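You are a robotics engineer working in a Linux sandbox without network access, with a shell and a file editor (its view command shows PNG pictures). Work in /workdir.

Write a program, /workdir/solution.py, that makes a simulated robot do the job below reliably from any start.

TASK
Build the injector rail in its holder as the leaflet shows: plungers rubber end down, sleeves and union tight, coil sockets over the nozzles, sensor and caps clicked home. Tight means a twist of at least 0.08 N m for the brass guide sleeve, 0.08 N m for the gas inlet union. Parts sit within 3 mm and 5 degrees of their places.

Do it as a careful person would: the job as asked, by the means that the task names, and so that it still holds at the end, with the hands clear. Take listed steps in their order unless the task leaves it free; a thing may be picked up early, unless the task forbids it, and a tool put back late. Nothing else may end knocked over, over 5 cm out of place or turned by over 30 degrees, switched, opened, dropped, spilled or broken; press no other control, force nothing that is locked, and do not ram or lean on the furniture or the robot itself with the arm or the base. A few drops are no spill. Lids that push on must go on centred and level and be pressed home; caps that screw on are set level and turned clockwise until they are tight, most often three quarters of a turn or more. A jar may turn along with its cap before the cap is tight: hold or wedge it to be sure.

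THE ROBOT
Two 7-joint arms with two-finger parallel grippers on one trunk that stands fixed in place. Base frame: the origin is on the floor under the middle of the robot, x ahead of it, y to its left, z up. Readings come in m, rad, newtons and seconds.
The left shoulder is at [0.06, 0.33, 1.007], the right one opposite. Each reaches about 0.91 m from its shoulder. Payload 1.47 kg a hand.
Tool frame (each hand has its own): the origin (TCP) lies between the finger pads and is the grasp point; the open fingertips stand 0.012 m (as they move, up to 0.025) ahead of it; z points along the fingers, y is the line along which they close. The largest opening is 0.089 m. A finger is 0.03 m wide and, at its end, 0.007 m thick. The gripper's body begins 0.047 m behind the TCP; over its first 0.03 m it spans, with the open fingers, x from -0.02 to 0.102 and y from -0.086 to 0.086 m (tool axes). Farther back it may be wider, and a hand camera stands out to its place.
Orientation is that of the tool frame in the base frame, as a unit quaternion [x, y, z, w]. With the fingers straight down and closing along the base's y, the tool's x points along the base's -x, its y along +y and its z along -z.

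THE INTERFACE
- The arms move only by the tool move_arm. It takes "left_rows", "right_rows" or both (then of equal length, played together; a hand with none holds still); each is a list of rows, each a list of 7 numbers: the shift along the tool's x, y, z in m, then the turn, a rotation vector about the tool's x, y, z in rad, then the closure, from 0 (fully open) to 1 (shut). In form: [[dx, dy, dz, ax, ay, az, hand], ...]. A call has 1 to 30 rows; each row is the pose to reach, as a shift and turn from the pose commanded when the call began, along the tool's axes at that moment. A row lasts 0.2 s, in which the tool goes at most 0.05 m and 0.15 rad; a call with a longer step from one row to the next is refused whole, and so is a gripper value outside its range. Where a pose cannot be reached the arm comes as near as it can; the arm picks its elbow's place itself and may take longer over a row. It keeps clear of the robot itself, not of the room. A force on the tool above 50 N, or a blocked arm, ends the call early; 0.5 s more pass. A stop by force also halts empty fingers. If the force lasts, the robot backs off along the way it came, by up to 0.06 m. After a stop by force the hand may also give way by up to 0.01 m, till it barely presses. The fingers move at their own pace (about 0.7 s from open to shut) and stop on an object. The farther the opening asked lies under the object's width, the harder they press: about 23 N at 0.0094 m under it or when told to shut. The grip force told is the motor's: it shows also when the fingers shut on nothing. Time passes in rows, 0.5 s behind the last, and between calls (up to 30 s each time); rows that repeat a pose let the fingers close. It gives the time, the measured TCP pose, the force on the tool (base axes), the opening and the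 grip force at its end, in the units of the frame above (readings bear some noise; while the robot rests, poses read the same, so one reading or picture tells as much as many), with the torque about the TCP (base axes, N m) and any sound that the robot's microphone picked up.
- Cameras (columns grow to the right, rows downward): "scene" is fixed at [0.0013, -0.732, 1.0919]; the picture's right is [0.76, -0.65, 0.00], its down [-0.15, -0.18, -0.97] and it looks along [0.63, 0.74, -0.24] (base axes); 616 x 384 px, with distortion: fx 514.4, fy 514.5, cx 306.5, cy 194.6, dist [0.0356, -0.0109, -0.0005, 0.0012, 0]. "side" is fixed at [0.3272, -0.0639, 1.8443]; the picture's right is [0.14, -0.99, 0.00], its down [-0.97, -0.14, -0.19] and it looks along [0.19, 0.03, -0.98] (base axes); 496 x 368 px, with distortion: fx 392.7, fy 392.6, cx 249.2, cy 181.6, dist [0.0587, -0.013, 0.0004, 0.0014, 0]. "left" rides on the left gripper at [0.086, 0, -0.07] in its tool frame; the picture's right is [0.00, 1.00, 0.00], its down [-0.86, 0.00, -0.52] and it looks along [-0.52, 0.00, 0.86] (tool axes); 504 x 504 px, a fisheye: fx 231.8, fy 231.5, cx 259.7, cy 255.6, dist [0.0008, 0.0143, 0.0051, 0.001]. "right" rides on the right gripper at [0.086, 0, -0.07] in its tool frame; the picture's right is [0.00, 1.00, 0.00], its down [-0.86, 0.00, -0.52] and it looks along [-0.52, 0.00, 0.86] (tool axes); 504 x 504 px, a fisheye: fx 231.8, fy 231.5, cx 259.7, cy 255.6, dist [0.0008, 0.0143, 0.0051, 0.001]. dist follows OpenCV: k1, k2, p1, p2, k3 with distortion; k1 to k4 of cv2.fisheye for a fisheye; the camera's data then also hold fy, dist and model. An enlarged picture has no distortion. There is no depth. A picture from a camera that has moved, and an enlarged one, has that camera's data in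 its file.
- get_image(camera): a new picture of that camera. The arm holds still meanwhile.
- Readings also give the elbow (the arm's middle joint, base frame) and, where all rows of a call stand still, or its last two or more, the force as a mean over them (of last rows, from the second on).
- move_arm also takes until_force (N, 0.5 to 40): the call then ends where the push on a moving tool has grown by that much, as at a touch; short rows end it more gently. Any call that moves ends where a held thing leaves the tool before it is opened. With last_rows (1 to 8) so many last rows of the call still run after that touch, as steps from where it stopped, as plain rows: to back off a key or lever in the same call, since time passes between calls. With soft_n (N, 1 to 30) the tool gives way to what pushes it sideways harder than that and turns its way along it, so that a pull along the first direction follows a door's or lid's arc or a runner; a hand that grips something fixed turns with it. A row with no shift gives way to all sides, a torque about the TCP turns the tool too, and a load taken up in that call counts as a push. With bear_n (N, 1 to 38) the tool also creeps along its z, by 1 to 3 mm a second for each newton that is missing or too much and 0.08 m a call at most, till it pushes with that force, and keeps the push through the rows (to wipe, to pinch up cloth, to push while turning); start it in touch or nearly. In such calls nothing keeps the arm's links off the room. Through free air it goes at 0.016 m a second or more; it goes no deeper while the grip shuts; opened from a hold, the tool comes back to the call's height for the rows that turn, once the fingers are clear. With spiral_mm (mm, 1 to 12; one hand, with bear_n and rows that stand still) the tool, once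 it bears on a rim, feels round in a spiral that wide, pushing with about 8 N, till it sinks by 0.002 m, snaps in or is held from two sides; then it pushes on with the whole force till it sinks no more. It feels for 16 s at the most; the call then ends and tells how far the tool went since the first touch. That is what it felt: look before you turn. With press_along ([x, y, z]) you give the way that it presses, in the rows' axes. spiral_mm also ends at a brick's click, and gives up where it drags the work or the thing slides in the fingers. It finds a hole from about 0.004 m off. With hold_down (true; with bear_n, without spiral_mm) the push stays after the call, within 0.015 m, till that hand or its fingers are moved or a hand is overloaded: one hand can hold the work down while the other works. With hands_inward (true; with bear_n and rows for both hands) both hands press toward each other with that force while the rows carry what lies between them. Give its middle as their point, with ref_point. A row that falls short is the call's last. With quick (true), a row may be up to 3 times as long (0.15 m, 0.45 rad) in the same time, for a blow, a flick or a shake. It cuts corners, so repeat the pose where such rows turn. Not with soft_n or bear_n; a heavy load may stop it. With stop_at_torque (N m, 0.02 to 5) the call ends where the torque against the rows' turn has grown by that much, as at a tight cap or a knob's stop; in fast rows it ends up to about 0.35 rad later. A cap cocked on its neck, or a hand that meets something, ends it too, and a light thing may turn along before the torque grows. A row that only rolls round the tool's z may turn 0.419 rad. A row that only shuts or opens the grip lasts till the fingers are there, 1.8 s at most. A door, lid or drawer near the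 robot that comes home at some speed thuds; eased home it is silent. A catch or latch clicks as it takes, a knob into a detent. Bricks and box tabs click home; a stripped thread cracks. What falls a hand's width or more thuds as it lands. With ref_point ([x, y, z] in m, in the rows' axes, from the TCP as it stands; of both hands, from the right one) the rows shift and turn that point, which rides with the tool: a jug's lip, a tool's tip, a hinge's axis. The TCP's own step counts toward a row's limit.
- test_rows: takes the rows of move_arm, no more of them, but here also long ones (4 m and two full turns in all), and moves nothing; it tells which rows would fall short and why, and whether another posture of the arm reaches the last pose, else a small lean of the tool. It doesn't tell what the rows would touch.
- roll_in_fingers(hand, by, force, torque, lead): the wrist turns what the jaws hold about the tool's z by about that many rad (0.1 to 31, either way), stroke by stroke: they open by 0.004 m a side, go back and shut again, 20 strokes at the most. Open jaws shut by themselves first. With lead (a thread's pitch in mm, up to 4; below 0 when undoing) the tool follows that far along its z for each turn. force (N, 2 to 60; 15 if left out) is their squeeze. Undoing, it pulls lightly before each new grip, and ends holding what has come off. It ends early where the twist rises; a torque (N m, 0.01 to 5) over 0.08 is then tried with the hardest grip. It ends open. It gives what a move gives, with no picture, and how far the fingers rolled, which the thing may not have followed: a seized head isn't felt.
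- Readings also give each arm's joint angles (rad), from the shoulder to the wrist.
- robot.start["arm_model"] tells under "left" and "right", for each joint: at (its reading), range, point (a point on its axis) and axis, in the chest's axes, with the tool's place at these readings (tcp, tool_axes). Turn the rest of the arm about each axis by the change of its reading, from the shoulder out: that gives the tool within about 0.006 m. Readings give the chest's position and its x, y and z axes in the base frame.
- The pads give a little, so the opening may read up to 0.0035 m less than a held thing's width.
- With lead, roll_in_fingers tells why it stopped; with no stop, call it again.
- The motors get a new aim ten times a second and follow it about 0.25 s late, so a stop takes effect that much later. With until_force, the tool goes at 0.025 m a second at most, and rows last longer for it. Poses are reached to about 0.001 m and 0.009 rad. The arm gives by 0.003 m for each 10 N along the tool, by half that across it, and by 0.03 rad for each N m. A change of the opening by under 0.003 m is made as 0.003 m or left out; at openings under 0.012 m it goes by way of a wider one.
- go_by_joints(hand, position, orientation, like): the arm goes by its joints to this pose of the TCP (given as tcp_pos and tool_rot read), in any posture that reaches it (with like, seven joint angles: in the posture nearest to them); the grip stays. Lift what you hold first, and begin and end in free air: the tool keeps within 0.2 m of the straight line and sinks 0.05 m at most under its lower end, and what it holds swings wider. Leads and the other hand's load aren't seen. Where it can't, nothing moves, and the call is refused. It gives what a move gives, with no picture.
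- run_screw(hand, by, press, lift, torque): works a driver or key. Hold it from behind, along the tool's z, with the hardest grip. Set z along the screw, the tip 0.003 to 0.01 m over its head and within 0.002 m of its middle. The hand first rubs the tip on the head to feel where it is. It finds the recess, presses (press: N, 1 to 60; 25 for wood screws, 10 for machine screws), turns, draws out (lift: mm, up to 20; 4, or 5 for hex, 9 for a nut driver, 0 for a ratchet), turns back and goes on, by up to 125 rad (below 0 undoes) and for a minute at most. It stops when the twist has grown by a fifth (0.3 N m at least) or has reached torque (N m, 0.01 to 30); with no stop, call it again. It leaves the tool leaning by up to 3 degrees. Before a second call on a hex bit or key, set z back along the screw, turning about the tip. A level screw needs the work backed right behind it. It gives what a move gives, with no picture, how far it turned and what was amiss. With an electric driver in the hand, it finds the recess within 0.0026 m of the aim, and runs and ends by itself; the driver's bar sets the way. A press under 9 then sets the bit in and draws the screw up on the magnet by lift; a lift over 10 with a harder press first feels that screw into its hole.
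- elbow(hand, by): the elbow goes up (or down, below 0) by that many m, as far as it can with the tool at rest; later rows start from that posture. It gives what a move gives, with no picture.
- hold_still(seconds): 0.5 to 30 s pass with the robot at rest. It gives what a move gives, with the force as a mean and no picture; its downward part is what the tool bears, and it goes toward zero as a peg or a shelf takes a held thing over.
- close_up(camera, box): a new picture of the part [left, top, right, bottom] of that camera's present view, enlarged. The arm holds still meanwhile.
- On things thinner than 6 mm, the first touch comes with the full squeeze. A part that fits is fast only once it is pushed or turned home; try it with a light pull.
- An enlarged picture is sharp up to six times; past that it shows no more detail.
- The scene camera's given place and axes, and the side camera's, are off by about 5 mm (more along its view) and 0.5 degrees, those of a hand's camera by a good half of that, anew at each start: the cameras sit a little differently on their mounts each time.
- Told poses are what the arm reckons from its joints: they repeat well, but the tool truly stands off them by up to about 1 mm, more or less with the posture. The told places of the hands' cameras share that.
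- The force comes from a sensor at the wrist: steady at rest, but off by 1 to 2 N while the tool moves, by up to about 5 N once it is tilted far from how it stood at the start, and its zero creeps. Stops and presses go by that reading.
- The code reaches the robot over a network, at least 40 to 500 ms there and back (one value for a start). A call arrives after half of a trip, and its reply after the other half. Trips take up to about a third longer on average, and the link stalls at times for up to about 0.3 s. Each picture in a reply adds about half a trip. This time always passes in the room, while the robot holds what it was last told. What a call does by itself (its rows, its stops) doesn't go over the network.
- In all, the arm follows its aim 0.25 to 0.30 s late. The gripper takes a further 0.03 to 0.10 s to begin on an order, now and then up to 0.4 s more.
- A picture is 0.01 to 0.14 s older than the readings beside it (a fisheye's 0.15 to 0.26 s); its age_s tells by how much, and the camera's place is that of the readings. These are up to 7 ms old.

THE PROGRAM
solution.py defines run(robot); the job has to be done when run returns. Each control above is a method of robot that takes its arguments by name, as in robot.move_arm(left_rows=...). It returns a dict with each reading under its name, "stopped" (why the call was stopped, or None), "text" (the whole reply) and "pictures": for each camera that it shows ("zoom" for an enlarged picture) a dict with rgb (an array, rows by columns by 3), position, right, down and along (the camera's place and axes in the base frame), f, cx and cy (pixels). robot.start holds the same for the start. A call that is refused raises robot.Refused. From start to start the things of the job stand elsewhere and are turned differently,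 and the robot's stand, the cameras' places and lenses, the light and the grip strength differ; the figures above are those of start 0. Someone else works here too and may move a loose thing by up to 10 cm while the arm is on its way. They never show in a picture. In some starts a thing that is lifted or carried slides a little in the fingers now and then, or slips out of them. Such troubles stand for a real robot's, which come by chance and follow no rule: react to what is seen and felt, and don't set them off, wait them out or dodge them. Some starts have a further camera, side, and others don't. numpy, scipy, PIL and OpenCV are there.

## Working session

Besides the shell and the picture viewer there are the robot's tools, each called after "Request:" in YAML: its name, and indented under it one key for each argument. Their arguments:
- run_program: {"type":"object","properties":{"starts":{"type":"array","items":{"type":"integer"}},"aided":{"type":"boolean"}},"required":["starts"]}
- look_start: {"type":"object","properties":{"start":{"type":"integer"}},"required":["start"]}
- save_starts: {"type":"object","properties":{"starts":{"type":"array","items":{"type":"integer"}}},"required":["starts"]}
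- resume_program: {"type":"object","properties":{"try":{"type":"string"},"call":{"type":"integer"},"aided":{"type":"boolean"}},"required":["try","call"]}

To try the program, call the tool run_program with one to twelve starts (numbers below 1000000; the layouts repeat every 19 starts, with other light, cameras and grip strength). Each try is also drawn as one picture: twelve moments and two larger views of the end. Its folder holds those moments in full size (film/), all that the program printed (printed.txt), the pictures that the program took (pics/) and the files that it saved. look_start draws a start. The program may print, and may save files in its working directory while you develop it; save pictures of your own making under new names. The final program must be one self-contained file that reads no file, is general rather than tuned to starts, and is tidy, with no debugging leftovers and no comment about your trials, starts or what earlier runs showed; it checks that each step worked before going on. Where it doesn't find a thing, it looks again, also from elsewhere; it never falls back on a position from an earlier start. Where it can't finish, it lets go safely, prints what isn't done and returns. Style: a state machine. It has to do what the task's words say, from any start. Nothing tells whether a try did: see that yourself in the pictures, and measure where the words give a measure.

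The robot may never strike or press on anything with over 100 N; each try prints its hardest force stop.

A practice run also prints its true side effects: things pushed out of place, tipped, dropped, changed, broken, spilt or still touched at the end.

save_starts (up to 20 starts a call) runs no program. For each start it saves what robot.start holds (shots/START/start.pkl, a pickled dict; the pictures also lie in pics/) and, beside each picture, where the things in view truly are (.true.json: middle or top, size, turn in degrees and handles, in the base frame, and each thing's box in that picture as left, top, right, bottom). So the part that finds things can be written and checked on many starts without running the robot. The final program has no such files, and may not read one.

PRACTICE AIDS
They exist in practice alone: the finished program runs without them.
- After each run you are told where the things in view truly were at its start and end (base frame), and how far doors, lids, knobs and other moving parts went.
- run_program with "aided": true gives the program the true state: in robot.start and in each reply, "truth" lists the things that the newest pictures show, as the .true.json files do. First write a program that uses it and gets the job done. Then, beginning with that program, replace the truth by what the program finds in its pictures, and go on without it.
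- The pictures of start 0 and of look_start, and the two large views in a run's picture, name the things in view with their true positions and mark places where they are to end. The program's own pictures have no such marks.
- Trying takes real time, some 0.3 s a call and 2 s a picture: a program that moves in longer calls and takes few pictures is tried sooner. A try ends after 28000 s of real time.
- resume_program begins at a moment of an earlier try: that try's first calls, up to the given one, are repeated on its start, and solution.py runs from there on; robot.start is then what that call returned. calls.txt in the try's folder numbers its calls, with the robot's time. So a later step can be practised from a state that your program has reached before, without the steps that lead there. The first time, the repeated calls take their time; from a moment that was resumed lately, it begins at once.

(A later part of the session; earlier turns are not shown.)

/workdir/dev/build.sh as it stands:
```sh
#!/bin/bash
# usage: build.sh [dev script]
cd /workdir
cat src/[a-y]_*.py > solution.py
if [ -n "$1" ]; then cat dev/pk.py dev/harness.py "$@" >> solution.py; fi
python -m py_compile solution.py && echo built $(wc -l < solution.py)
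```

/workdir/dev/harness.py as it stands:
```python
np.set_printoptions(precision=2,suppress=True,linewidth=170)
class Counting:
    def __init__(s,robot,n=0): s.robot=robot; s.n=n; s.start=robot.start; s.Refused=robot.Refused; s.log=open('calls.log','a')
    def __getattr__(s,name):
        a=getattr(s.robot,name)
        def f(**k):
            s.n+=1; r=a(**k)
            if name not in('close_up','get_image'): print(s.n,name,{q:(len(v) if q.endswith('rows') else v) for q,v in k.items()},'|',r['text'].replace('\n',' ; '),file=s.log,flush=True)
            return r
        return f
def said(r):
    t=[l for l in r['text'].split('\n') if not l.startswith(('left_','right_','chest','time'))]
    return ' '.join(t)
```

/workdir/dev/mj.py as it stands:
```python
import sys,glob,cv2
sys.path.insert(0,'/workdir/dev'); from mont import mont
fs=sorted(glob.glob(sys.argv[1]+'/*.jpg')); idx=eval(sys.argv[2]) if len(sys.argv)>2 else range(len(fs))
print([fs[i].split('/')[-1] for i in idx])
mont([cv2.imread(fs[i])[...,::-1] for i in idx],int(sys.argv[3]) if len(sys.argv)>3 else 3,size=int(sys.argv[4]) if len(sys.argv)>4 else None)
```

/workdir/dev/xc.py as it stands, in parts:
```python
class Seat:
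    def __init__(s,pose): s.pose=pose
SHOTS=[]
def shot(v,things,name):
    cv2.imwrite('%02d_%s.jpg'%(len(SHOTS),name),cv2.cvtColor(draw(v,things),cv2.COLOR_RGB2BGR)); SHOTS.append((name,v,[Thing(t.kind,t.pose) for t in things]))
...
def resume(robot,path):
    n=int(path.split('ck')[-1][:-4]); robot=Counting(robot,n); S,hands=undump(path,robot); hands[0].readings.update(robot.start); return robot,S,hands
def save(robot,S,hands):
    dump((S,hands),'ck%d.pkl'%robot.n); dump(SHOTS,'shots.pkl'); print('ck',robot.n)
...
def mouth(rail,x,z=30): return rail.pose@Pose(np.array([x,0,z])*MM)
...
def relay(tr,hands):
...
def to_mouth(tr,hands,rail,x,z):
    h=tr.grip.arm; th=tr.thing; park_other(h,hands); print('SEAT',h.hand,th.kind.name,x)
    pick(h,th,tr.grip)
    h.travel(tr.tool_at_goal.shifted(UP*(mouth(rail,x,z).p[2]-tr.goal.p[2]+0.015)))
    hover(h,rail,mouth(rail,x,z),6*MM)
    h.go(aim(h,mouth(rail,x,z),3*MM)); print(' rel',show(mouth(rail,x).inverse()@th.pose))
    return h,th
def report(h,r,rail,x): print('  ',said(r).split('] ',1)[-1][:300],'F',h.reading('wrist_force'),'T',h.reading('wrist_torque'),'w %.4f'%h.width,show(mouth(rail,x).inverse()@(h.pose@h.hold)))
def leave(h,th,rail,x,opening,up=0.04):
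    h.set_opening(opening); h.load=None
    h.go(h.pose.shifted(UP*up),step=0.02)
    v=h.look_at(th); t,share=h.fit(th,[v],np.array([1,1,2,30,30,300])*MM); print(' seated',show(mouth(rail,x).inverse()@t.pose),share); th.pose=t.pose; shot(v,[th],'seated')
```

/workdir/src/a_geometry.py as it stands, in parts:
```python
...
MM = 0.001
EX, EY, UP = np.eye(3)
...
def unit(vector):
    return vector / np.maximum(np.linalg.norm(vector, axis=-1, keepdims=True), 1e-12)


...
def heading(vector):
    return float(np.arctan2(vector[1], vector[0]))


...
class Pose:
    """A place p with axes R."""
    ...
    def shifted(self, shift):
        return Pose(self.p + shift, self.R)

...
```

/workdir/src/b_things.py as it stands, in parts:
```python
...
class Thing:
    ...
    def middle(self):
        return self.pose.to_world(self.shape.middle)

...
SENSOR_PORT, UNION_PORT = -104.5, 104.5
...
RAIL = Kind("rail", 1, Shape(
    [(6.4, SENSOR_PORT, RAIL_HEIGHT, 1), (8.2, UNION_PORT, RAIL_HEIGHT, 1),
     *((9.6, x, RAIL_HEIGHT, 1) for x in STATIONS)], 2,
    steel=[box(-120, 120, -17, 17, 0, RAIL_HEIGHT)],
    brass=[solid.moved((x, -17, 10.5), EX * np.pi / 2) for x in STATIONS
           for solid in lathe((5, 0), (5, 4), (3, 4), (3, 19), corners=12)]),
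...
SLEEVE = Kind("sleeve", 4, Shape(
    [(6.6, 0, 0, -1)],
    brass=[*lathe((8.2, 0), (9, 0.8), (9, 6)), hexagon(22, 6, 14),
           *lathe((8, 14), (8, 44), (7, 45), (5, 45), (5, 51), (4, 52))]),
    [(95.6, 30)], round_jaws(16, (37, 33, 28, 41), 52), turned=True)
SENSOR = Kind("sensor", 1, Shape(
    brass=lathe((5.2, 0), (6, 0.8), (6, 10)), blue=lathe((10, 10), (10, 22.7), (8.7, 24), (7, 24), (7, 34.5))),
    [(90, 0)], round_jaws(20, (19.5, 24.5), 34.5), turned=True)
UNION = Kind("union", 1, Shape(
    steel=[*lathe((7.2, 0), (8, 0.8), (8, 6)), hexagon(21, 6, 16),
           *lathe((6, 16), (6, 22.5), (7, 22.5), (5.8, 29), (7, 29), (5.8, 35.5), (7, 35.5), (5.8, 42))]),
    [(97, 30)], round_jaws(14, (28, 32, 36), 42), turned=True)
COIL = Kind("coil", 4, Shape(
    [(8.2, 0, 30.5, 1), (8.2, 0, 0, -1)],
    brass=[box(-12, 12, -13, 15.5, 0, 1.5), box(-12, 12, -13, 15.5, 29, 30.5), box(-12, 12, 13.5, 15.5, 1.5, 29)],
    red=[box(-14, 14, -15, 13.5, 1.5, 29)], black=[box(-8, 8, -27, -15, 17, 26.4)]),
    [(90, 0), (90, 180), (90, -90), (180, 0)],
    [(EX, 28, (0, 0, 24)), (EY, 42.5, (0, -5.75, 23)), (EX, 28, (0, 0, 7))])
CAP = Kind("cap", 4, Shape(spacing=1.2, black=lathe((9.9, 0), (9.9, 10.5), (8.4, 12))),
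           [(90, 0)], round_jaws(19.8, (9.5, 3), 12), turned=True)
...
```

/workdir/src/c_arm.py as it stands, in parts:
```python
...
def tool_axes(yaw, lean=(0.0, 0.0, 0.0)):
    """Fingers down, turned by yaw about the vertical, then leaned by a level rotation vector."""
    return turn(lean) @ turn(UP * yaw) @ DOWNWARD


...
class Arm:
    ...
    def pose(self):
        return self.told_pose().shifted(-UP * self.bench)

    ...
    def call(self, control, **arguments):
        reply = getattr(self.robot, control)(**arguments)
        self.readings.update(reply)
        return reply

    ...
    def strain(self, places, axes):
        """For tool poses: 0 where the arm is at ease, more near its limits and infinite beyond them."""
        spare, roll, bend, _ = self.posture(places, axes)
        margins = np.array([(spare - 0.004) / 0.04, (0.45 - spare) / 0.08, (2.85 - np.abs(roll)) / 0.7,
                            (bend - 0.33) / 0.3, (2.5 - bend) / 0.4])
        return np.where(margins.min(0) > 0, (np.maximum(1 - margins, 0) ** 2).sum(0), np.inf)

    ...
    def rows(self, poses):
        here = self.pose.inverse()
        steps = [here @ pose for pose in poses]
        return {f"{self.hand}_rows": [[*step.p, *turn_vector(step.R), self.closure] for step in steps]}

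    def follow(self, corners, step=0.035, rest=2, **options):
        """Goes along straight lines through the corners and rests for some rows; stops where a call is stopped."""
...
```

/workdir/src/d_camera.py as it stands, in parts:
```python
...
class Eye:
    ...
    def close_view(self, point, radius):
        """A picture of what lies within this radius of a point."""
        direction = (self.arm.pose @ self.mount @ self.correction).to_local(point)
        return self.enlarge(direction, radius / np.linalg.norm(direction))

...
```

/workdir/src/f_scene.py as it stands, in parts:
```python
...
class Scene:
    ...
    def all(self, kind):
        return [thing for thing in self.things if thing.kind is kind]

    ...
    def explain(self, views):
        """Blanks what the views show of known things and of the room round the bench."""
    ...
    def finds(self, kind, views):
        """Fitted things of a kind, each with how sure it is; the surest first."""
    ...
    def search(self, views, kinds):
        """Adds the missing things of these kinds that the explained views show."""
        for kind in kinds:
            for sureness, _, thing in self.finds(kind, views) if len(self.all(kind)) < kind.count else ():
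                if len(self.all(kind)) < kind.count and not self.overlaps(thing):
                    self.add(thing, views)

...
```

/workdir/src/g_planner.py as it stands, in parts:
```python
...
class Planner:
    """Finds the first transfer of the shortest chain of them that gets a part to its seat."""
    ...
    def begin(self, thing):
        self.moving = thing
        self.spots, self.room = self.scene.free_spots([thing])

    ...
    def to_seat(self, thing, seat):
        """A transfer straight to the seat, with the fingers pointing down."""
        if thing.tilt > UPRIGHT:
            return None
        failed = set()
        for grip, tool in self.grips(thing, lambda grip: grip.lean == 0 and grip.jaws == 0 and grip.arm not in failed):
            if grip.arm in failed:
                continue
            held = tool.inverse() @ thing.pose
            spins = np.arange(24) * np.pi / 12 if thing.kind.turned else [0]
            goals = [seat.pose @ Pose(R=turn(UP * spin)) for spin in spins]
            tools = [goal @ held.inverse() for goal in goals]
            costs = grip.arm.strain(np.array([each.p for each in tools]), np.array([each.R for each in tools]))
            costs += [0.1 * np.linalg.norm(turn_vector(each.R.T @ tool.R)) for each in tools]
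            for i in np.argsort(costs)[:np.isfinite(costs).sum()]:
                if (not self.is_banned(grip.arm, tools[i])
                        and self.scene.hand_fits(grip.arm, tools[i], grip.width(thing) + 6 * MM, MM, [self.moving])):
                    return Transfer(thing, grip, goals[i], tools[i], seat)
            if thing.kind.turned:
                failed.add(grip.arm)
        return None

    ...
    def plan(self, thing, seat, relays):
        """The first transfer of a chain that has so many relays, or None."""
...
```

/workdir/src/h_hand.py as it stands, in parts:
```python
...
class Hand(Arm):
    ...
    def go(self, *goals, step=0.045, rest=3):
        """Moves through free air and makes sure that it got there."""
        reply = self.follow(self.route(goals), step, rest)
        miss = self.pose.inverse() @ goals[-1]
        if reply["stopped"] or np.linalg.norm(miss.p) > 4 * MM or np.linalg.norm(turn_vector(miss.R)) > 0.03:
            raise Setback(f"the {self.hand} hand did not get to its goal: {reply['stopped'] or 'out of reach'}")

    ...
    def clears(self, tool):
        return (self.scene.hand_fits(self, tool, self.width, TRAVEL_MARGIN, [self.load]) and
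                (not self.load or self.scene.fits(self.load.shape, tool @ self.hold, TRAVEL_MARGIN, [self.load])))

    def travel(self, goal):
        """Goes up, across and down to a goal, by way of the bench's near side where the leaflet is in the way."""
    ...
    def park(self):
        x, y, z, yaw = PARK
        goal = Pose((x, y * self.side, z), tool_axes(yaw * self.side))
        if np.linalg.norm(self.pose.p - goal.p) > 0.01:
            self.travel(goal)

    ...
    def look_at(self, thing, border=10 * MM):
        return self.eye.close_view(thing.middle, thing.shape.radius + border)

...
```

```bash
cd /workdir; cat >> src/h_hand.py <<'E'

    def views_round(self, spot, radius):
        """Pictures of the bench round a spot, from three sides or as near to them as the hand gets."""
        inward, views = unit((self.shoulder - spot) * (1, 1, 0)), []
        for swing in (-1.3, 0, 1.3):
            tools = [Pose(spot * (1, 1, 0) + UP * 0.2 + inward * back, tool_axes(heading(inward) + swing))
                     for back in (*np.arange(0, 0.4, 0.02), -0.05, -0.1, -0.15)]
            for tool in islice((tool for tool in tools if self.strain(tool.p, tool.R) < 1 and self.clears(tool)), 1):
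                self.travel(tool)
                views.append(self.eye.close_view(spot, radius))
        return views
E
cat >> dev/xc.py <<'E'
def refind(h,th):
    S=h.scene; S.things.remove(th); V=h.views_round(th.middle,0.14); S.explain(V); t0=time.time()
    print('finds',[(round(s,2),t.middle) for s,_,t in S.finds(th.kind,V)],time.time()-t0); S.search(V,[th.kind])
    for v in V: shot(v,S.things[-1:],'round')
    return S.things[-1]
E
cat > dev/x4.py <<'E'
def run(robot):
    robot,S,hands=resume(robot,'/workdir/runs/015_start0/ck160.pkl'); L,R=hands
    P=Planner(S,hands); rail=S.all(RAIL)[0]
    th=min(S.all(SLEEVE),key=lambda t:t.middle[0]); P.begin(th); x=63
    L.park(); R.travel(Pose(th.middle+UP*0.06,tool_axes(0))); R.look_at(th)
    th=refind(R,th); P.begin(th)
    relay(P.plan(th,Seat(mouth(rail,x,24)),1),hands)
    save(robot,S,hands)
    P.begin(th); h,th=to_mouth(P.plan(th,Seat(mouth(rail,x,24)),0),hands,rail,x,50)
    report(h,h.follow([h.pose.shifted(-UP*0.035)],0.004,rest=2,until_force=5),rail,x)
    v=h.eye.close_view(mouth(rail,x).p+UP*0.015,0.034); shot(v,[rail,th],'in')
    save(robot,S,hands)
E
dev/build.sh dev/xc.py dev/x4.py
```

```text
built 1446
```

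Request:
resume_program:
  try: "015_start0"
  call: 160

```text
start 0: the program ran to its end; ended at 355 s after 42 calls; force stops 0; side effects: ir sleeve1 is still touched; picture: runs/016_start0/film.png
truly, at the start (base frame, m): injector rail middle [0.556, -0.151, 0.755], turned 10.0 degrees; injector plunger middle [0.583, 0.321, 0.758], turned 164.0 degrees; injector coil middle [0.654, 0.348, 0.755], turned 4.0 degrees; injector plunger middle [0.753, 0.324, 0.768], turned -93.0 degrees; injector coil middle [0.539, 0.23, 0.755], turned 92.0 degrees; injector plunger middle [0.751, 0.288, 0.768], turned -93.0 degrees; injector coil middle [0.744, -0.369, 0.755], turned -18.0 degrees; injector plunger middle [0.653, 0.231, 0.758], turned 112.0 degrees; injector coil middle [0.49, -0.288, 0.755], turned 179.0 degrees; brass guide sleeve middle [0.742, -0.242, 0.75], turned 157.0 degrees; coil retaining cap middle [0.456, 0.183, 0.746], turned -43.0 degrees; brass guide sleeve middle [0.532, -0.231, 0.75], turned -177.0 degrees; coil retaining cap middle [0.611, 0.035, 0.746], turned -103.0 degrees; brass guide sleeve middle [0.646, -0.354, 0.75], turned 20.0 degrees; coil retaining cap middle [0.534, 0.089, 0.746], turned 132.0 degrees; brass guide sleeve middle [0.815, -0.146, 0.75], turned 180.0 degrees
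truly, at the end (base frame, m): injector rail middle [0.675, 0.05, 0.763], turned -90.0 degrees; injector plunger middle [0.685, 0.113, 0.78], turned 164.0 degrees; injector coil middle [0.654, 0.348, 0.755], turned 4.0 degrees; injector plunger middle [0.685, 0.071, 0.78], turned -100.0 degrees; injector coil middle [0.539, 0.23, 0.755], turned 92.0 degrees; injector plunger middle [0.685, 0.029, 0.78], turned -94.0 degrees; injector coil middle [0.744, -0.369, 0.755], turned -18.0 degrees; injector plunger middle [0.685, -0.013, 0.78], turned 114.0 degrees; injector coil middle [0.49, -0.288, 0.755], turned 179.0 degrees; brass guide sleeve middle [0.742, -0.242, 0.75], turned 157.0 degrees; coil retaining cap middle [0.456, 0.183, 0.746], turned -43.0 degrees; brass guide sleeve middle [0.685, -0.013, 0.803], turned 30.0 degrees; coil retaining cap middle [0.611, 0.035, 0.746], turned -103.0 degrees; brass guide sleeve middle [0.646, -0.354, 0.75], turned 20.0 degrees; coil retaining cap middle [0.534, 0.089, 0.746], turned 132.0 degrees; brass guide sleeve middle [0.815, -0.146, 0.75], turned 180.0 degrees
finds [(np.float64(0.57), array([ 0.59, -0.28,  0.01])), (np.float64(0.27), array([ 0.59, -0.28,  0.01])), (np.float64(0.1), array([ 0.6 , -0.27,  0.02]))] 0.2834787368774414
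RELAY left 0 50.0 [ 0.48 -0.06  0.  ]
sleeve over [-0.68 -0.53  0.75] [ 0.07 -0.04  0.01] 0.71 w 0.0297 0.03
 at [-0.41 -0.26  0.23] [0.09 0.19 0.19] [-0.4 -0.1 -0.5]
 fit [ 0.02  0.12 -0.1 ] [ 0.03 -0.02  0.  ] 0.73
 closed 0.0158 23.0 [-0.3 -0.3 -0.4] [-0.03 -0.08 -0.01]
 hold [14.98 -0.35 45.89] [ -34.59 -130.63   14.67] [-11.5   -0.39  20.04]
 held [ 0.35  0.15 -0.18] [ 0.26  0.21 -1.28] 0.74 w 0.0158 [-0.4 -0.2 -1.1]
 held [-0.69 -0.34 -0.15] [ 0.09 -0.12 -0.11] 0.83 w 0.0158 [ 0.8 -1.8 -0.3]
 fix [-1.04  0.09  0.  ] 0.02024711496375846
.538, -2.269] stopped in row 4 (left hand): the force on the [ 0.6 -1.9  0.6] 0.00021095794792732085 0.2297967843813339
 put [ 1.19 -0.68  0.31] [ 0.01  0.01 -0.85] 0.838212988770686
ck 188
SEAT left sleeve 63
sleeve over [-0.35  0.    0.13] [ 0.    0.03 -0.02] 0.83 w 0.0297 0.03
 at [-0.04  0.63  0.39] [-0.05 -0.25 -0.09] [-0.3  0.   0.7]
 fit [ 0.05  0.38 -0.13] [-0.01  0.01 -0.1 ] 0.83
 closed 0.0158 23.1 [-0.4  0.2  0.8] [ 0.   -0.04  0.  ]
 hold [-0.13  1.04 55.91] [ 40.36 175.21   0.02] [-0.    1.02 18.91]
 held [-0.13  0.56 -0.33] [-0.25 -0.4   0.61] 0.83 w 0.0158 [-0.1  0.2 -0.1]
 held [-0.01 -0.37 -0.12] [-0.11  0.16 -0.42] 0.82 w 0.0158 [-0.2  0.1  0.1]
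 rail [-0.09 -0.39  0.1 ] [0.   0.   0.12] 0.88
 rel [ 0.1   0.4  23.33] [  0.24  -0.22 -30.2 ]
   stopped in row 9 (left hand): the force on the tool changed by as much as was asked; the commanded pose now lies on the row's line, as far along as the tool got F [-0.6 -0.2  0.8] T [-0.02 -0.06  0.01] w 0.0158 [ 0.28  0.64 -1.27] [  0.24  -0.22 -30.2 ]
ck 202
```

```bash
cd /workdir; cat > dev/x5.py <<'E'
def run(robot):
    robot,S,hands=resume(robot,'/workdir/runs/016_start0/ck202.pkl'); L,R=hands
    rail=S.all(RAIL)[0]; h=L; th=h.load; x=63
    for i in range(8):
        t0=h.readings['time']
        r=h.call('roll_in_fingers',hand=h.hand,by=4.0,force=15,torque=0.15,lead=1.5); report(h,r,rail,x); print('   t',r['time']-t0,r['stopped'],[k for k in r if not k.startswith(('left','right'))])
        v=h.eye.close_view(mouth(rail,x).p+UP*0.015,0.034); shot(v,[rail],'roll')
        if r['stopped']: break
    h.load=None
    leave(h,th,rail,x,0.03)
    save(robot,S,hands)
E
dev/build.sh dev/xc.py dev/x5.py
```

```text
built 1445
```

Request:
resume_program:
  try: "016_start0"
  call: 202

```text
start 0: the program ran to its end; ended at 455 s after 13 calls; force stops 0; side effects: none; picture: runs/017_start0/film.png
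truly, at the start (base frame, m): injector rail middle [0.556, -0.151, 0.755], turned 10.0 degrees; injector plunger middle [0.583, 0.321, 0.758], turned 164.0 degrees; injector coil middle [0.654, 0.348, 0.755], turned 4.0 degrees; injector plunger middle [0.753, 0.324, 0.768], turned -93.0 degrees; injector coil middle [0.539, 0.23, 0.755], turned 92.0 degrees; injector plunger middle [0.751, 0.288, 0.768], turned -93.0 degrees; injector coil middle [0.744, -0.369, 0.755], turned -18.0 degrees; injector plunger middle [0.653, 0.231, 0.758], turned 112.0 degrees; injector coil middle [0.49, -0.288, 0.755], turned 179.0 degrees; brass guide sleeve middle [0.742, -0.242, 0.75], turned 157.0 degrees; coil retaining cap middle [0.456, 0.183, 0.746], turned -43.0 degrees; brass guide sleeve middle [0.532, -0.231, 0.75], turned -177.0 degrees; coil retaining cap middle [0.611, 0.035, 0.746], turned -103.0 degrees; brass guide sleeve middle [0.646, -0.354, 0.75], turned 20.0 degrees; coil retaining cap middle [0.534, 0.089, 0.746], turned 132.0 degrees; brass guide sleeve middle [0.815, -0.146, 0.75], turned 180.0 degrees
truly, at the end (base frame, m): injector rail middle [0.676, 0.05, 0.763], turned -90.0 degrees; injector plunger middle [0.685, 0.113, 0.78], turned 165.0 degrees; injector coil middle [0.654, 0.348, 0.755], turned 4.0 degrees; injector plunger middle [0.685, 0.071, 0.78], turned -100.0 degrees; injector coil middle [0.539, 0.23, 0.755], turned 92.0 degrees; injector plunger middle [0.685, 0.029, 0.78], turned -94.0 degrees; injector coil middle [0.744, -0.369, 0.755], turned -18.0 degrees; injector plunger middle [0.685, -0.013, 0.78], turned 114.0 degrees; injector coil middle [0.49, -0.288, 0.755], turned 179.0 degrees; brass guide sleeve middle [0.742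, -0.242, 0.75], turned 157.0 degrees; coil retaining cap middle [0.456, 0.183, 0.746], turned -43.0 degrees; brass guide sleeve middle [0.685, -0.013, 0.799], turned 33.0 degrees; coil retaining cap middle [0.611, 0.035, 0.746], turned -103.0 degrees; brass guide sleeve middle [0.646, -0.354, 0.75], turned 20.0 degrees; coil retaining cap middle [0.534, 0.089, 0.746], turned 132.0 degrees; brass guide sleeve middle [0.815, -0.146, 0.75], turned 180.0 degrees
   fingers rolled: 3.997 strokes: 2 F [-0.2  0.   0.6] T [ 0.   -0.05  0.01] w 0.0248 [-0.28  1.25 -1.87] [  0.96  -0.27 100.79]
   t 8.800000000000011 None ['stopped', 'text', 'time', 'chest position', 'chest axes', 'fingers rolled', 'strokes', 'pictures']
   fingers rolled: 3.997 strokes: 3 F [0.1 0.1 0.5] T [-0.03  0.01  0.01] w 0.0248 [-0.7   0.22 -2.17] [  -1.23    0.48 -128.39]
   t 26.600000000000023 None ['stopped', 'text', 'time', 'chest position', 'chest axes', 'fingers rolled', 'strokes', 'pictures']
   fingers rolled: 3.997 strokes: 3 F [0.3 0.2 0.6] T [-0.04  0.02  0.02] w 0.0248 [-0.42  0.63 -3.26] [  -2.15    0.84 -176.48]
   t 18.19999999999999 None ['stopped', 'text', 'time', 'chest position', 'chest axes', 'fingers rolled', 'strokes', 'pictures']
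   fingers rolled: 3.997 strokes: 2 F [0.  0.1 0.6] T [-0.04 -0.02  0.01] w 0.0248 [-0.55  1.31 -3.75] [  2.2   -0.57 135.52]
   t 18.5 None ['stopped', 'text', 'time', 'chest position', 'chest axes', 'fingers rolled', 'strokes', 'pictures']
   fingers rolled: 2.81 strokes: 3 stopped: the twist at the wrist rose to the torque asked for F [0.  0.1 0.6] T [-0.03  0.    0.01] w 0.0248 [-0.4   1.38 -3.96] [  -1.6     1.09 -156.81]
   t 23.5 the twist at the wrist rose to the torque asked for ['stopped', 'text', 'time', 'chest position', 'chest axes', 'fingers rolled', 'strokes', 'pictures']
 seated [ 0.53  0.47 -5.53] [  -0.21   -0.13 -147.83] 0.8376861439540633
ck 215
```

```bash
cd /workdir; cat > dev/x6.py <<'E'
def bring(P,th,seat,hands):
    while True:
        P.begin(th)
        for d in range(4):
            tr=P.plan(th,Seat(seat),d)
            if tr: break
        if tr.seat: return tr
        relay(tr,hands)
def run(robot):
    robot,S,hands=resume(robot,'/workdir/runs/017_start0/ck215.pkl'); L,R=hands
    rail=S.all(RAIL)[0]; P=Planner(S,hands)
    x=63; th=min(S.all(COIL),key=lambda t:np.linalg.norm(t.middle-(0.54,0.23,0)))
    h,th=to_mouth(bring(P,th,mouth(rail,x,39),hands),hands,rail,x,77)
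    report(h,h.follow([h.pose.shifted(-UP*0.05)],0.004,rest=2,until_force=5),rail,x); leave(h,th,rail,x,0.034)
    th=min(S.all(CAP),key=lambda t:np.linalg.norm(t.middle-(0.534,0.089,0)))
    h,th=to_mouth(bring(P,th,mouth(rail,x,70),hands),hands,rail,x,77)
    report(h,h.follow([h.pose.shifted(-UP*0.015)],0.002,rest=2,until_force=3),rail,x)
    save(robot,S,hands)
    for f in (6,12,20):
        report(h,h.follow([h.pose.shifted(-UP*0.012)],0.002,rest=2,until_force=f),rail,x)
        v=h.look_at(th); shot(v,[th],'press')
    leave(h,th,rail,x,0.034)
    x=SENSOR_PORT; th=S.all(SENSOR)[0]
    h,th=to_mouth(bring(P,th,mouth(rail,x,20),hands),hands,rail,x,30)
    report(h,h.follow([h.pose.shifted(-UP*0.02)],0.002,rest=2,until_force=3),rail,x)
    save(robot,S,hands)
    for f in (6,12,20):
        report(h,h.follow([h.pose.shifted(-UP*0.012)],0.002,rest=2,until_force=f),rail,x)
        v=h.look_at(th); shot(v,[th],'press')
    leave(h,th,rail,x,0.034)
    x=UNION_PORT; th=S.all(UNION)[0]
    h,th=to_mouth(bring(P,th,mouth(rail,x,24),hands),hands,rail,x,30)
    report(h,h.follow([h.pose.shifted(-UP*0.02)],0.002,rest=2,until_force=5),rail,x)
    save(robot,S,hands)
    for tq in (0.15,0.15,0.25,0.4):
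        r=h.call('roll_in_fingers',hand=h.hand,by=30.0,force=15,torque=tq,lead=1.5); report(h,r,rail,x)
    leave(h,th,rail,x,0.03)
    save(robot,S,hands)
E
dev/build.sh dev/xc.py dev/x6.py
```

```text
built 1472
```

Request:
resume_program:
  try: "017_start0"
  call: 215

```text
start 0: the program crashed; ended at 485 s after 16 calls; force stops 0; side effects: none; picture: runs/018_start0/film.png
truly, at the start (base frame, m): injector rail middle [0.556, -0.151, 0.755], turned 10.0 degrees; injector plunger middle [0.583, 0.321, 0.758], turned 164.0 degrees; injector coil middle [0.654, 0.348, 0.755], turned 4.0 degrees; injector plunger middle [0.753, 0.324, 0.768], turned -93.0 degrees; injector coil middle [0.539, 0.23, 0.755], turned 92.0 degrees; injector plunger middle [0.751, 0.288, 0.768], turned -93.0 degrees; injector coil middle [0.744, -0.369, 0.755], turned -18.0 degrees; injector plunger middle [0.653, 0.231, 0.758], turned 112.0 degrees; injector coil middle [0.49, -0.288, 0.755], turned 179.0 degrees; brass guide sleeve middle [0.742, -0.242, 0.75], turned 157.0 degrees; coil retaining cap middle [0.456, 0.183, 0.746], turned -43.0 degrees; brass guide sleeve middle [0.532, -0.231, 0.75], turned -177.0 degrees; coil retaining cap middle [0.611, 0.035, 0.746], turned -103.0 degrees; brass guide sleeve middle [0.646, -0.354, 0.75], turned 20.0 degrees; coil retaining cap middle [0.534, 0.089, 0.746], turned 132.0 degrees; brass guide sleeve middle [0.815, -0.146, 0.75], turned 180.0 degrees
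truly, at the end (base frame, m): injector rail middle [0.675, 0.05, 0.763], turned -90.0 degrees; injector plunger middle [0.685, 0.113, 0.78], turned 165.0 degrees; injector coil middle [0.654, 0.348, 0.755], turned 4.0 degrees; injector plunger middle [0.685, 0.071, 0.78], turned -100.0 degrees; injector coil middle [0.679, -0.012, 0.802], turned -94.0 degrees; injector plunger middle [0.685, 0.029, 0.78], turned -94.0 degrees; injector coil middle [0.744, -0.369, 0.755], turned -18.0 degrees; injector coil middle [0.49, -0.288, 0.755], turned 179.0 degrees; brass guide sleeve middle [0.742, -0.242, 0.75], turned 157.0 degrees; coil retaining cap middle [0.456, 0.183, 0.746], turned -43.0 degrees; brass guide sleeve middle [0.685, -0.013, 0.799], turned 33.0 degrees; coil retaining cap middle [0.611, 0.035, 0.746], turned -103.0 degrees; brass guide sleeve middle [0.646, -0.354, 0.75], turned 20.0 degrees; coil retaining cap middle [0.534, 0.089, 0.746], turned 132.0 degrees; brass guide sleeve middle [0.815, -0.146, 0.75], turned 180.0 degrees; coil retaining cap middle [0.757, 0.009, 0.746], turned -127.0 degrees
SEAT left coil 63
coil over [ 0.02 -0.32 -0.66] [0.03 0.   0.05] 0.77 w 0.0419 0.042
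 at [0.53 0.06 0.26] [-0.22 -0.46  0.16] [ 0.1 -0.1  0.7]
 fit [ 0.02  0.59 -0.4 ] [ 0.05  0.01 -0.06] 0.73
 closed 0.0281 22.8 [0.1 0.2 0.9] [-0.02  0.01  0.01]
 hold [-0.27  0.19 42.83] [-127.23  127.24   -0.53] [-0.15  0.11 18.83]
 held [-0.21  0.45 -0.04] [ 0.11 -0.74  0.19] 0.76 w 0.0281 [ 0.1  0.  -0.2]
 held [-0.24 -0.63  1.1 ] [-0.12 -0.19  0.01] 0.84 w 0.0281 [-0.1 -0.1  0.1]
 rail [0.36 0.12 0.29] [-0.   -0.   -0.14] 0.87
 rel [ 0.14 -0.24 49.62] [-0.08 -0.09 -0.07]
   stopped in row 5 (left hand): the force on the tool changed by as much as was asked; the commanded pose now lies on the row's line, as far along as the tool got F [0.3 0.2 0.8] T [-0.03 -0.05  0.01] w 0.0281 [ 0.28  0.83 37.12] [-0.08 -0.09 -0.07]
Traceback (most recent call last):
  File "solution.py", line 1448, in run
    report(h,h.follow([h.pose.shifted(-UP*0.05)],0.004,rest=2,until_force=5),rail,x); leave(h,th,rail,x,0.034)
                                                                                      ~~~~~^^^^^^^^^^^^^^^^^^^
  File "solution.py", line 1428, in leave
    h.go(h.pose.shifted(UP*up),step=0.02)
    ~~~~^^^^^^^^^^^^^^^^^^^^^^^^^^^^^^^^^
  File "solution.py", line 1262, in go
    raise Setback(f"the {self.hand} hand did not get to its goal: {reply['stopped'] or 'out of reach'}")
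<run_path>.Setback: the left hand did not get to its goal: out of reach
```

```bash
cd /workdir; tail -4 runs/018_start0/calls.log | sed 's/right_[a-z_ ]*: [^;]*;//g; s/chest[^;]*;//g' | cut -c1-900; python dev/mj.py runs/018_start0 "[0,2,4]" 3 460; ls runs/018_start0/film
```

```text
228 move_arm {'left_rows': 4} | time: 480.5 ; left_tcp_pos: [0.6833, -0.0125, 0.8738] ; left_tool_rot: [-0.001, 1.0, -0.005, -0.01] ; left_wrist_force: [-0.2, 0.0, 0.2] ; left_mean force: [-0.07, 0.14, 0.23] ; left_wrist_torque: [-0.02, -0.05, 0.01] ; left_width: 0.0281 ; left_finger_force: 22.7 ; left_joint angles: [0.417, 1.225, 0.393, 0.405, -0.349, 1.55, -2.571] ; left_elbow: [0.319, 0.1928, 1.06] ;          left joints allow a turn about the tool's z of: [0.524, -5.76] ;  chest axes: [[1.0, 0.0, 0.0], [0.0, 1.0, 0.0], [0.0, 0.0, 1.0]]
229 move_arm {'left_rows': 15, 'until_force': 5} | time: 482.4 ; left_tcp_pos: [0.6844, -0.0127, 0.8613] ; left_tool_rot: [-0.001, 1.0, -0.005, -0.01] ; left_wrist_force: [0.3, 0.2, 0.8] ; left_wrist_torque: [-0.03, -0.05, 0.01] ; left_width: 0.0281 ; left_finger_force: 23.1 ; left_joint angles: [0.382, 1.182, 0.419, 0.536, -0.368, 1.475, -2.548] ; left_elbow: [0.3211, 0.202, 1.0739] ;         left joints allow a turn about the tool's z of: [0.524, -5.76] ;   stopped in row 5 (left hand): the force on the tool changed by as much as was asked; the commanded pose now lies on the row's line, as far along as the tool got
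230 move_arm {'left_rows': 1} | time: 483.6 ; left_tcp_pos: [0.6844, -0.0126, 0.8613] ; left_tool_rot: [-0.001, 1.0, -0.005, -0.01] ; left_wrist_force: [-0.2, 0.0, 0.6] ; left_mean force: [0.03, 0.11, 0.52] ; left_wrist_torque: [0.0, -0.04, 0.01] ; left_width: 0.0337 ; left_finger_force: 0.1 ; left_joint angles: [0.382, 1.182, 0.419, 0.536, -0.368, 1.475, -2.55] ; left_elbow: [0.3211, 0.202, 1.0739] ;          left joints allow a turn about the tool's z of: [0.524, -5.76] ;  chest axes: [[1.0, 0.0, 0.0], [0.0, 1.0, 0.0], [0.0, 0.0, 1.0]]
231 move_arm {'left_rows': 6} | time: 484.9 ; left_tcp_pos: [0.6825, -0.0115, 0.8808] ; left_tool_rot: [-0.002, 1.0, -0.005, -0.01] ; left_wrist_force: [-0.1, 0.2, 0.4] ; left_wrist_torque: [-0.05, -0.04, 0.01] ; left_width: 0.0337 ; left_finger_force: 0.1 ; left_joint angles: [0.421, 1.225, 0.398, 0.386, -0.354, 1.571, -2.573] ; left_elbow: [0.3181, 0.1919, 1.061] ; left hand out of reach, approached as far as the arm can: row 2 (row 2: the arm is stretched; short by 0.006 m and 0.0 rad) ;         left joints allow a turn about the tool's z of: [0.349, -5.76] ;  chest axes: [[1.0, 0.0, 0.0], [0.0, 1.0, 0.0], [0.0, 0.0, 1.0]]
['00_over.jpg', '02_held.jpg', '04_hover.jpg']
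00_355s.png
01_355s.png
02_391s.png
03_391s.png
04_427s.png
05_427s.png
06_451s.png
07_451s.png
08_477s.png
09_477s.png
10_485s.png
11_485s.png
```

View /workdir/runs/018_start0/film.png

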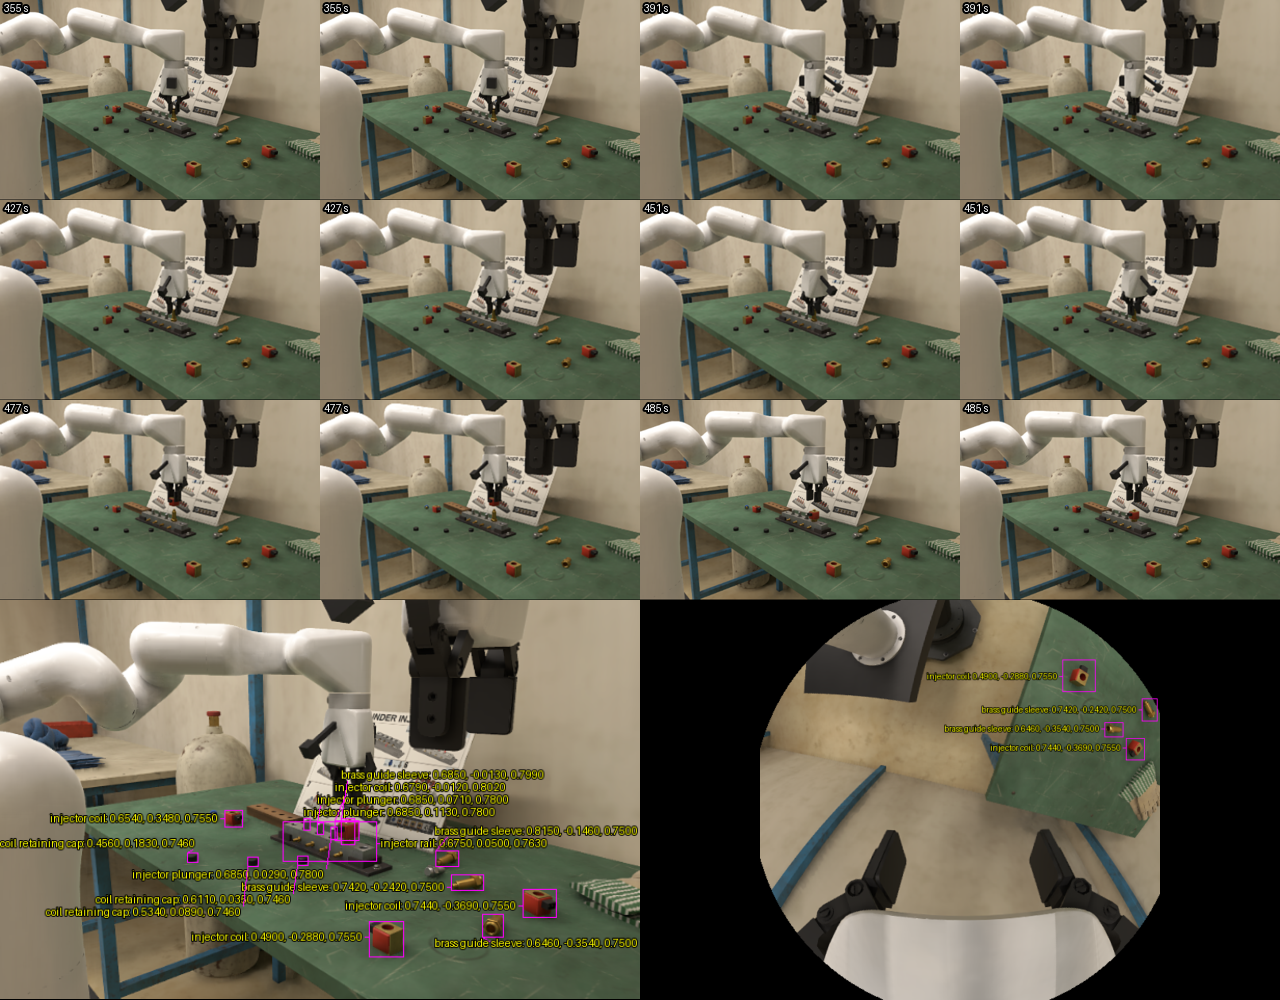

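```bash
cd /workdir; python - <<'E'
s=open('/workdir/src/g_planner.py').read()
s=s.replace("""            costs = grip.arm.strain(np.array([each.p for each in tools]), np.array([each.R for each in tools]))
""","""            places, axes = np.array([each.p for each in tools]), np.array([each.R for each in tools])
            costs = sum(grip.arm.strain(places + UP * lift, axes) for lift in (0, seat.depth + 15 * MM)) / 2
""")
open('/workdir/src/g_planner.py','w').write(s)
s=open('/workdir/dev/xc.py').read()
s=s.replace("def __init__(s,pose): s.pose=pose","def __init__(s,pose): s.pose=pose; s.depth=0.03")
s=s.replace("    h.go(h.pose.shifted(UP*up),step=0.02)\n","    h.follow([h.pose.shifted(UP*up)],0.02,rest=3)\n")
open('/workdir/dev/xc.py','w').write(s)
s=open('/workdir/dev/x6.py').read()
s=s.replace("""    report(h,h.follow([h.pose.shifted(-UP*0.05)],0.004,rest=2,until_force=5),rail,x); leave(h,th,rail,x,0.034)
""","""    report(h,h.follow([h.pose.shifted(-UP*0.05)],0.004,rest=2,until_force=5),rail,x)
    report(h,h.call('move_arm',**h.rows([h.pose]*3),bear_n=10,spiral_mm=3),rail,x); print(h.readings['time'])
    leave(h,th,rail,x,0.034)
""").replace("    h,th=to_mouth(bring(P,th,mouth(rail,x,39),hands),hands,rail,x,77)","    P.begin(th); h,th=to_mouth(P.plan(th,type('S',(),dict(pose=mouth(rail,x,39),depth=0)),0),hands,rail,x,77)")
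open('/workdir/dev/x6.py','w').write(s)
E
dev/build.sh dev/xc.py dev/x6.py
```

```text
built 1475
```

Request:
resume_program:
  try: "017_start0"
  call: 215

```text
start 0: the program ran to its end; ended at 667 s after 117 calls; force stops 0; side effects: none; picture: runs/019_start0/film.png
truly, at the start (base frame, m): injector rail middle [0.556, -0.151, 0.755], turned 10.0 degrees; injector plunger middle [0.583, 0.321, 0.758], turned 164.0 degrees; injector coil middle [0.654, 0.348, 0.755], turned 4.0 degrees; injector plunger middle [0.753, 0.324, 0.768], turned -93.0 degrees; injector coil middle [0.539, 0.23, 0.755], turned 92.0 degrees; injector plunger middle [0.751, 0.288, 0.768], turned -93.0 degrees; injector coil middle [0.744, -0.369, 0.755], turned -18.0 degrees; injector plunger middle [0.653, 0.231, 0.758], turned 112.0 degrees; injector coil middle [0.49, -0.288, 0.755], turned 179.0 degrees; brass guide sleeve middle [0.742, -0.242, 0.75], turned 157.0 degrees; coil retaining cap middle [0.456, 0.183, 0.746], turned -43.0 degrees; brass guide sleeve middle [0.532, -0.231, 0.75], turned -177.0 degrees; coil retaining cap middle [0.611, 0.035, 0.746], turned -103.0 degrees; brass guide sleeve middle [0.646, -0.354, 0.75], turned 20.0 degrees; coil retaining cap middle [0.534, 0.089, 0.746], turned 132.0 degrees; brass guide sleeve middle [0.815, -0.146, 0.75], turned 180.0 degrees
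truly, at the end (base frame, m): injector rail middle [0.676, 0.05, 0.763], turned -90.0 degrees; injector plunger middle [0.685, 0.113, 0.78], turned 164.0 degrees; injector coil middle [0.654, 0.348, 0.755], turned 4.0 degrees; injector plunger middle [0.686, 0.071, 0.78], turned -100.0 degrees; injector coil middle [0.679, -0.013, 0.802], turned -90.0 degrees; injector plunger middle [0.685, 0.029, 0.78], turned -94.0 degrees; injector coil middle [0.744, -0.369, 0.755], turned -18.0 degrees; injector coil middle [0.49, -0.288, 0.755], turned 179.0 degrees; brass guide sleeve middle [0.742, -0.242, 0.75], turned 157.0 degrees; coil retaining cap middle [0.456, 0.183, 0.746], turned -43.0 degrees; brass guide sleeve middle [0.685, -0.013, 0.799], turned 32.0 degrees; coil retaining cap middle [0.611, 0.035, 0.746], turned -103.0 degrees; brass guide sleeve middle [0.646, -0.354, 0.75], turned 20.0 degrees; coil retaining cap middle [0.685, -0.01, 0.827], turned 124.0 degrees; brass guide sleeve middle [0.815, -0.146, 0.75], turned 180.0 degrees; coil retaining cap middle [0.757, 0.009, 0.746], turned -127.0 degrees
 as much as was asked; the commanded pose now lies on the row's line, as far along as the tool got F [-0.5  0.8  0.3] T [-0.03  0.04  0.02] w 0.0201 [-0.14  0.63 -2.18] [  0.02   0.38 152.58]
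 seated [-0.67  0.3  -7.75] [ -0.55   0.21 148.44] 0.8097120046988102
RELAY right 2 10.0 [ 0.47 -0.02  0.01]
union over [0.13 0.33 1.3 ] [ 2.02 -1.14  0.28] 0.62 w 0.0277 0.028
 at [-1.01  0.13  0.14] [-0.18 -0.32 -0.24] [-0.8 -0.1  0. ]
 fit [-0.09  0.13 -0.13] [ 0.22 -0.08  0.03] 0.60
 closed 0.0129 23.0 [-0.7  0.4  0.3] [ 0.   -0.09  0.  ]
 hold [-36.91   0.35  11.07] [ -91.27   24.23 -124.22] [-2.56  0.38 21.84]
 held [-0.84  0.46  0.66] [ 0.16 -0.41  0.77] 0.70 w 0.0129 [-1.  -0.3 -0.6]
 held [ 0.11 -0.13  0.46] [ 0.   -1.74 -1.09] 0.70 w 0.0129 [-1.   0.1 -0.2]
 fix [-2.02 -1.21 -0.17] 0.01781317587491029
2.094, -5.236] stopped in row 5 (right hand): the force on t [-0.3  0.1  0.4] -0.0027934713249999684 97.21975863189178
 put [-0.82  0.58 -0.  ] [ 0.01  0.   -8.74] 0.2190199222633069
SEAT right union 104.5
union over [ 1.24 -0.04  0.01] [ 0.01  0.   -0.81] 0.21 w 0.0281 0.028
 at [-0.26 -0.22 -0.05] [-0.17 -0.3  -0.  ] [-0.6  0.   0.3]
 fit [-1.71  1.77  0.08] [-0.   -0.   -6.32] 0.22
 closed 0.0 18.5 [-0.6  0.1  0.2] [-0.01 -0.07  0.01]
 hold [-2.76 -1.08 46.22] [178.18 -24.67   0.51] [-2.61 -1.16 18.22]
 held [1.11 0.24 3.17] [-0.01 -0.01 -2.94] 0.13 w 0.0000 [-0.7  0.1 -0.2]
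 held [-0.92 -0.44 -2.74] [ 0.04 -0.29  1.13] 0.16 w 0.0000 [-1.   0.3  0.1]
 rail [ 1.07  0.92 -0.29] [0.   0.   0.04] 0.80
 rel [-0.34  0.91  3.82] [ 0.28 -0.01 54.43]
   right joints allow a turn about the tool's z of: [2.094, -4.538] F [-0.8  0.2  0. ] T [-0.03 -0.11  0.01] w 0.0000 [ -0.84   0.75 -16.88] [ 0.28 -0.01 54.43]
ck 325
   fingers rolled: 0.0 strokes: 0 stopped: the jaws are shut, and hold nothing F [-0.9  0.2  0.1] T [-0.03 -0.12  0.01] w 0.0000 [ -0.74   0.75 -16.88] [ 0.28 -0.01 54.43]
   fingers rolled: 0.0 strokes: 0 stopped: the jaws are shut, and hold nothing F [-0.9  0.3  0. ] T [-0.04 -0.13  0.  ] w 0.0000 [ -0.74   0.75 -16.88] [ 0.28 -0.01 54.43]
   fingers rolled: 0.0 strokes: 0 stopped: the jaws are shut, and hold nothing F [-0.8  0.2  0.1] T [-0.03 -0.11  0.01] w 0.0000 [ -0.74   0.75 -16.88] [ 0.28 -0.01 54.43]
   fingers rolled: 0.0 strokes: 0 stopped: the jaws are shut, and hold nothing F [-0.8  0.2  0. ] T [-0.03 -0.11  0.01] w 0.0000 [ -0.74   0.75 -16.88] [ 0.28 -0.01 54.43]
 seated [  1.58  -0.   -20.34] [ 0.23  0.98 55.27] 0.22502261387535732
ck 332
```

```bash
cd /workdir; sed 's/stopped in row.*tool got/STOP/' runs/019_start0/printed.txt | grep -v "^ held\|^ at \|^ fit\|^ hold\|^ closed" | head -42 | cut -c1-330; ls runs/019_start0/*.jpg | xargs -n1 basename | tr '\n' ' '
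```

```text
SEAT left coil 63
coil over [-0.02 -0.65 -0.74] [ 0.02 -0.    0.11] 0.76 w 0.0419 0.042
 rail [-0.02  0.09  0.19] [-0.   -0.   -0.16] 0.84
 rel [ 0.39 -0.33 49.68] [ 0.1  -0.3   0.37]
   STOP F [0.  0.4 0.6] T [-0.02 -0.05  0.01] w 0.0281 [ 0.15  0.13 37.88] [ 0.1  -0.18  0.37]
   the left tool went since the first touch: [0.0022, -0.0007, -0.031] stopped in row 3 (left hand): it sank and bears again, or is held from two sides; the commanded pose is now the measured one F [-0.1  0.3  1.1] T [-0.06 -0.02  0.01] w 0.0281 [0.72 2.69 6.77] [0.56 0.05 0.48]
487.0
 seated [0.68 2.6  6.21] [0.57 0.16 0.41] 0.8211497355085536
SEAT right cap 63
cap over [ 1.68 -0.88 -0.33] [-0.    0.    0.46] 0.72 w 0.0337 0.033800000000000004
 rail [-0.02  0.95  0.  ] [-0.   -0.   -0.05] 0.00
 rel [ 0.13  0.1  49.78] [-0.42 -0.06 91.34]
   STOP F [-0.7  0.4  0.7] T [-0.05 -0.11  0.01] w 0.0201 [ 0.    0.49 44.58] [-0.42 -0.06 91.34]
ck 247
   STOP F [-0.9  0.5  0.4] T [-0.07 -0.09  0.01] w 0.0201 [-0.1   0.49 44.58] [-0.42 -0.06 91.34]
   right joints allow a turn about the tool's z of: [4.712, -1.745] F [-2.9  0.5  9.6] T [-0.11  0.    0.  ] w 0.0201 [-1.62  0.83 41.18] [-0.03 -0.14 91.33]
   right joints allow a turn about the tool's z of: [4.712, -1.745] F [-7.1 -2.  19. ] T [-0.12  0.08  0.  ] w 0.0195 [-1.94  2.06 36.68] [ 0.37 -0.21 91.33]
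 seated [-1.55  0.37 40.23] [-0.67 -2.13 86.35] 0.5754218223547969
RELAY left 1 -25.0 [0.54 0.1  0.  ]
sensor over [-0.64 -0.54 -0.02] [ 0.2   0.02 -0.  ] 0.86 w 0.0337 0.034
 fix [ 0.36 -0.03 -0.  ] 0.020120550491100408
.585, -0.524] stopped in row 5 (left hand): the force on the [ 0.9 -0.1 -0.7] -0.0004131094832781196 0.33167702409011124
 put [0.07 0.07 0.01] [-0.    0.01  0.23] 0.7627683020727886
SEAT left sensor -104.5
sensor over [-0.08  0.1   0.06] [-0.    0.01 -0.71] 0.83 w 0.034 0.034
 rail [ 0.61 -0.22 -0.03] [0.   0.   0.09] 0.78
 rel [0.61 0.05 2.61] [  0.01   0.16 152.58]
   STOP F [-0.2  0.8  0.4] T [-0.07  0.    0.01] w 0.0201 [ 0.16  0.43 -1.29] [  0.02   0.38 152.58]
ck 286
   STOP F [0.1 0.4 0.6] T [-0.06  0.    0.01] w 0.0201 [ 0.26  0.53 -1.29] [  0.02   0.38 152.58]
   STOP F [-0.6  0.7  0.7] T [-0.06  0.    0.01] w 0.0201 [-0.04  0.73 -1.59] [  0.02   0.38 152.58]
   STOP F [-0.5  0.8  0.3] T [-0.03  0.04  0.02] w 0.0201 [-0.14  0.63 -2.18] [  0.02   0.38 152.58]
 seated [-0.67  0.3  -7.75] [ -0.55   0.21 148.44] 0.8097120046988102
RELAY right 2 10.0 [ 0.47 -0.02  0.01]
union over [0.13 0.33 1.3 ] [ 2.02 -1.14  0.28] 0.62 w 0.0277 0.028
 fix [-2.02 -1.21 -0.17] 0.01781317587491029
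2.094, -5.236] stopped in row 5 (right hand): the force on t [-0.3  0.1  0.4] -0.0027934713249999684 97.21975863189178
 put [-0.82  0.58 -0.  ] [ 0.01  0.   -8.74] 0.2190199222633069
SEAT right union 104.5
union over [ 1.24 -0.04  0.01] [ 0.01  0.   -0.81] 0.21 w 0.0281 0.028
 rail [ 1.07  0.92 -0.29] [0.   0.   0.04] 0.80
 rel [-0.34  0.91  3.82] [ 0.28 -0.01 54.43]
00_over.jpg 01_at.jpg 02_held.jpg 03_held.jpg 04_hover.jpg 05_seated.jpg 06_over.jpg 07_at.jpg 08_held.jpg 09_held.jpg 10_hover.jpg 11_press.jpg 12_press.jpg 13_press.jpg 14_seated.jpg 15_over.jpg 16_at.jpg 17_held.jpg 18_held.jpg 19_put.jpg 20_over.jpg 21_at.jpg 22_held.jpg 23_held.jpg 24_hover.jpg 25_press.jpg 26_press.jpg 27_press.jpg 28_seated.jpg 29_over.jpg 30_at.jpg 31_held.jpg 32_held.jpg 33_put.jpg 34_over.jpg 35_at.jpg 36_held.jpg 37_held.jpg 38_hover.jpg 39_seated.jpg 
```

```bash
cd /workdir; python dev/mj.py runs/019_start0 "[4,5,10,11,12,13,14,16,18,25,27,28]" 4 380; grep -n "sound\|click\|heard" runs/019_start0/calls.log | cut -c1-80 | head
```

```text
['04_hover.jpg', '05_seated.jpg', '10_hover.jpg', '11_press.jpg', '12_press.jpg', '13_press.jpg', '14_seated.jpg', '16_at.jpg', '18_held.jpg', '25_press.jpg', '27_press.jpg', '28_seated.jpg']
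```

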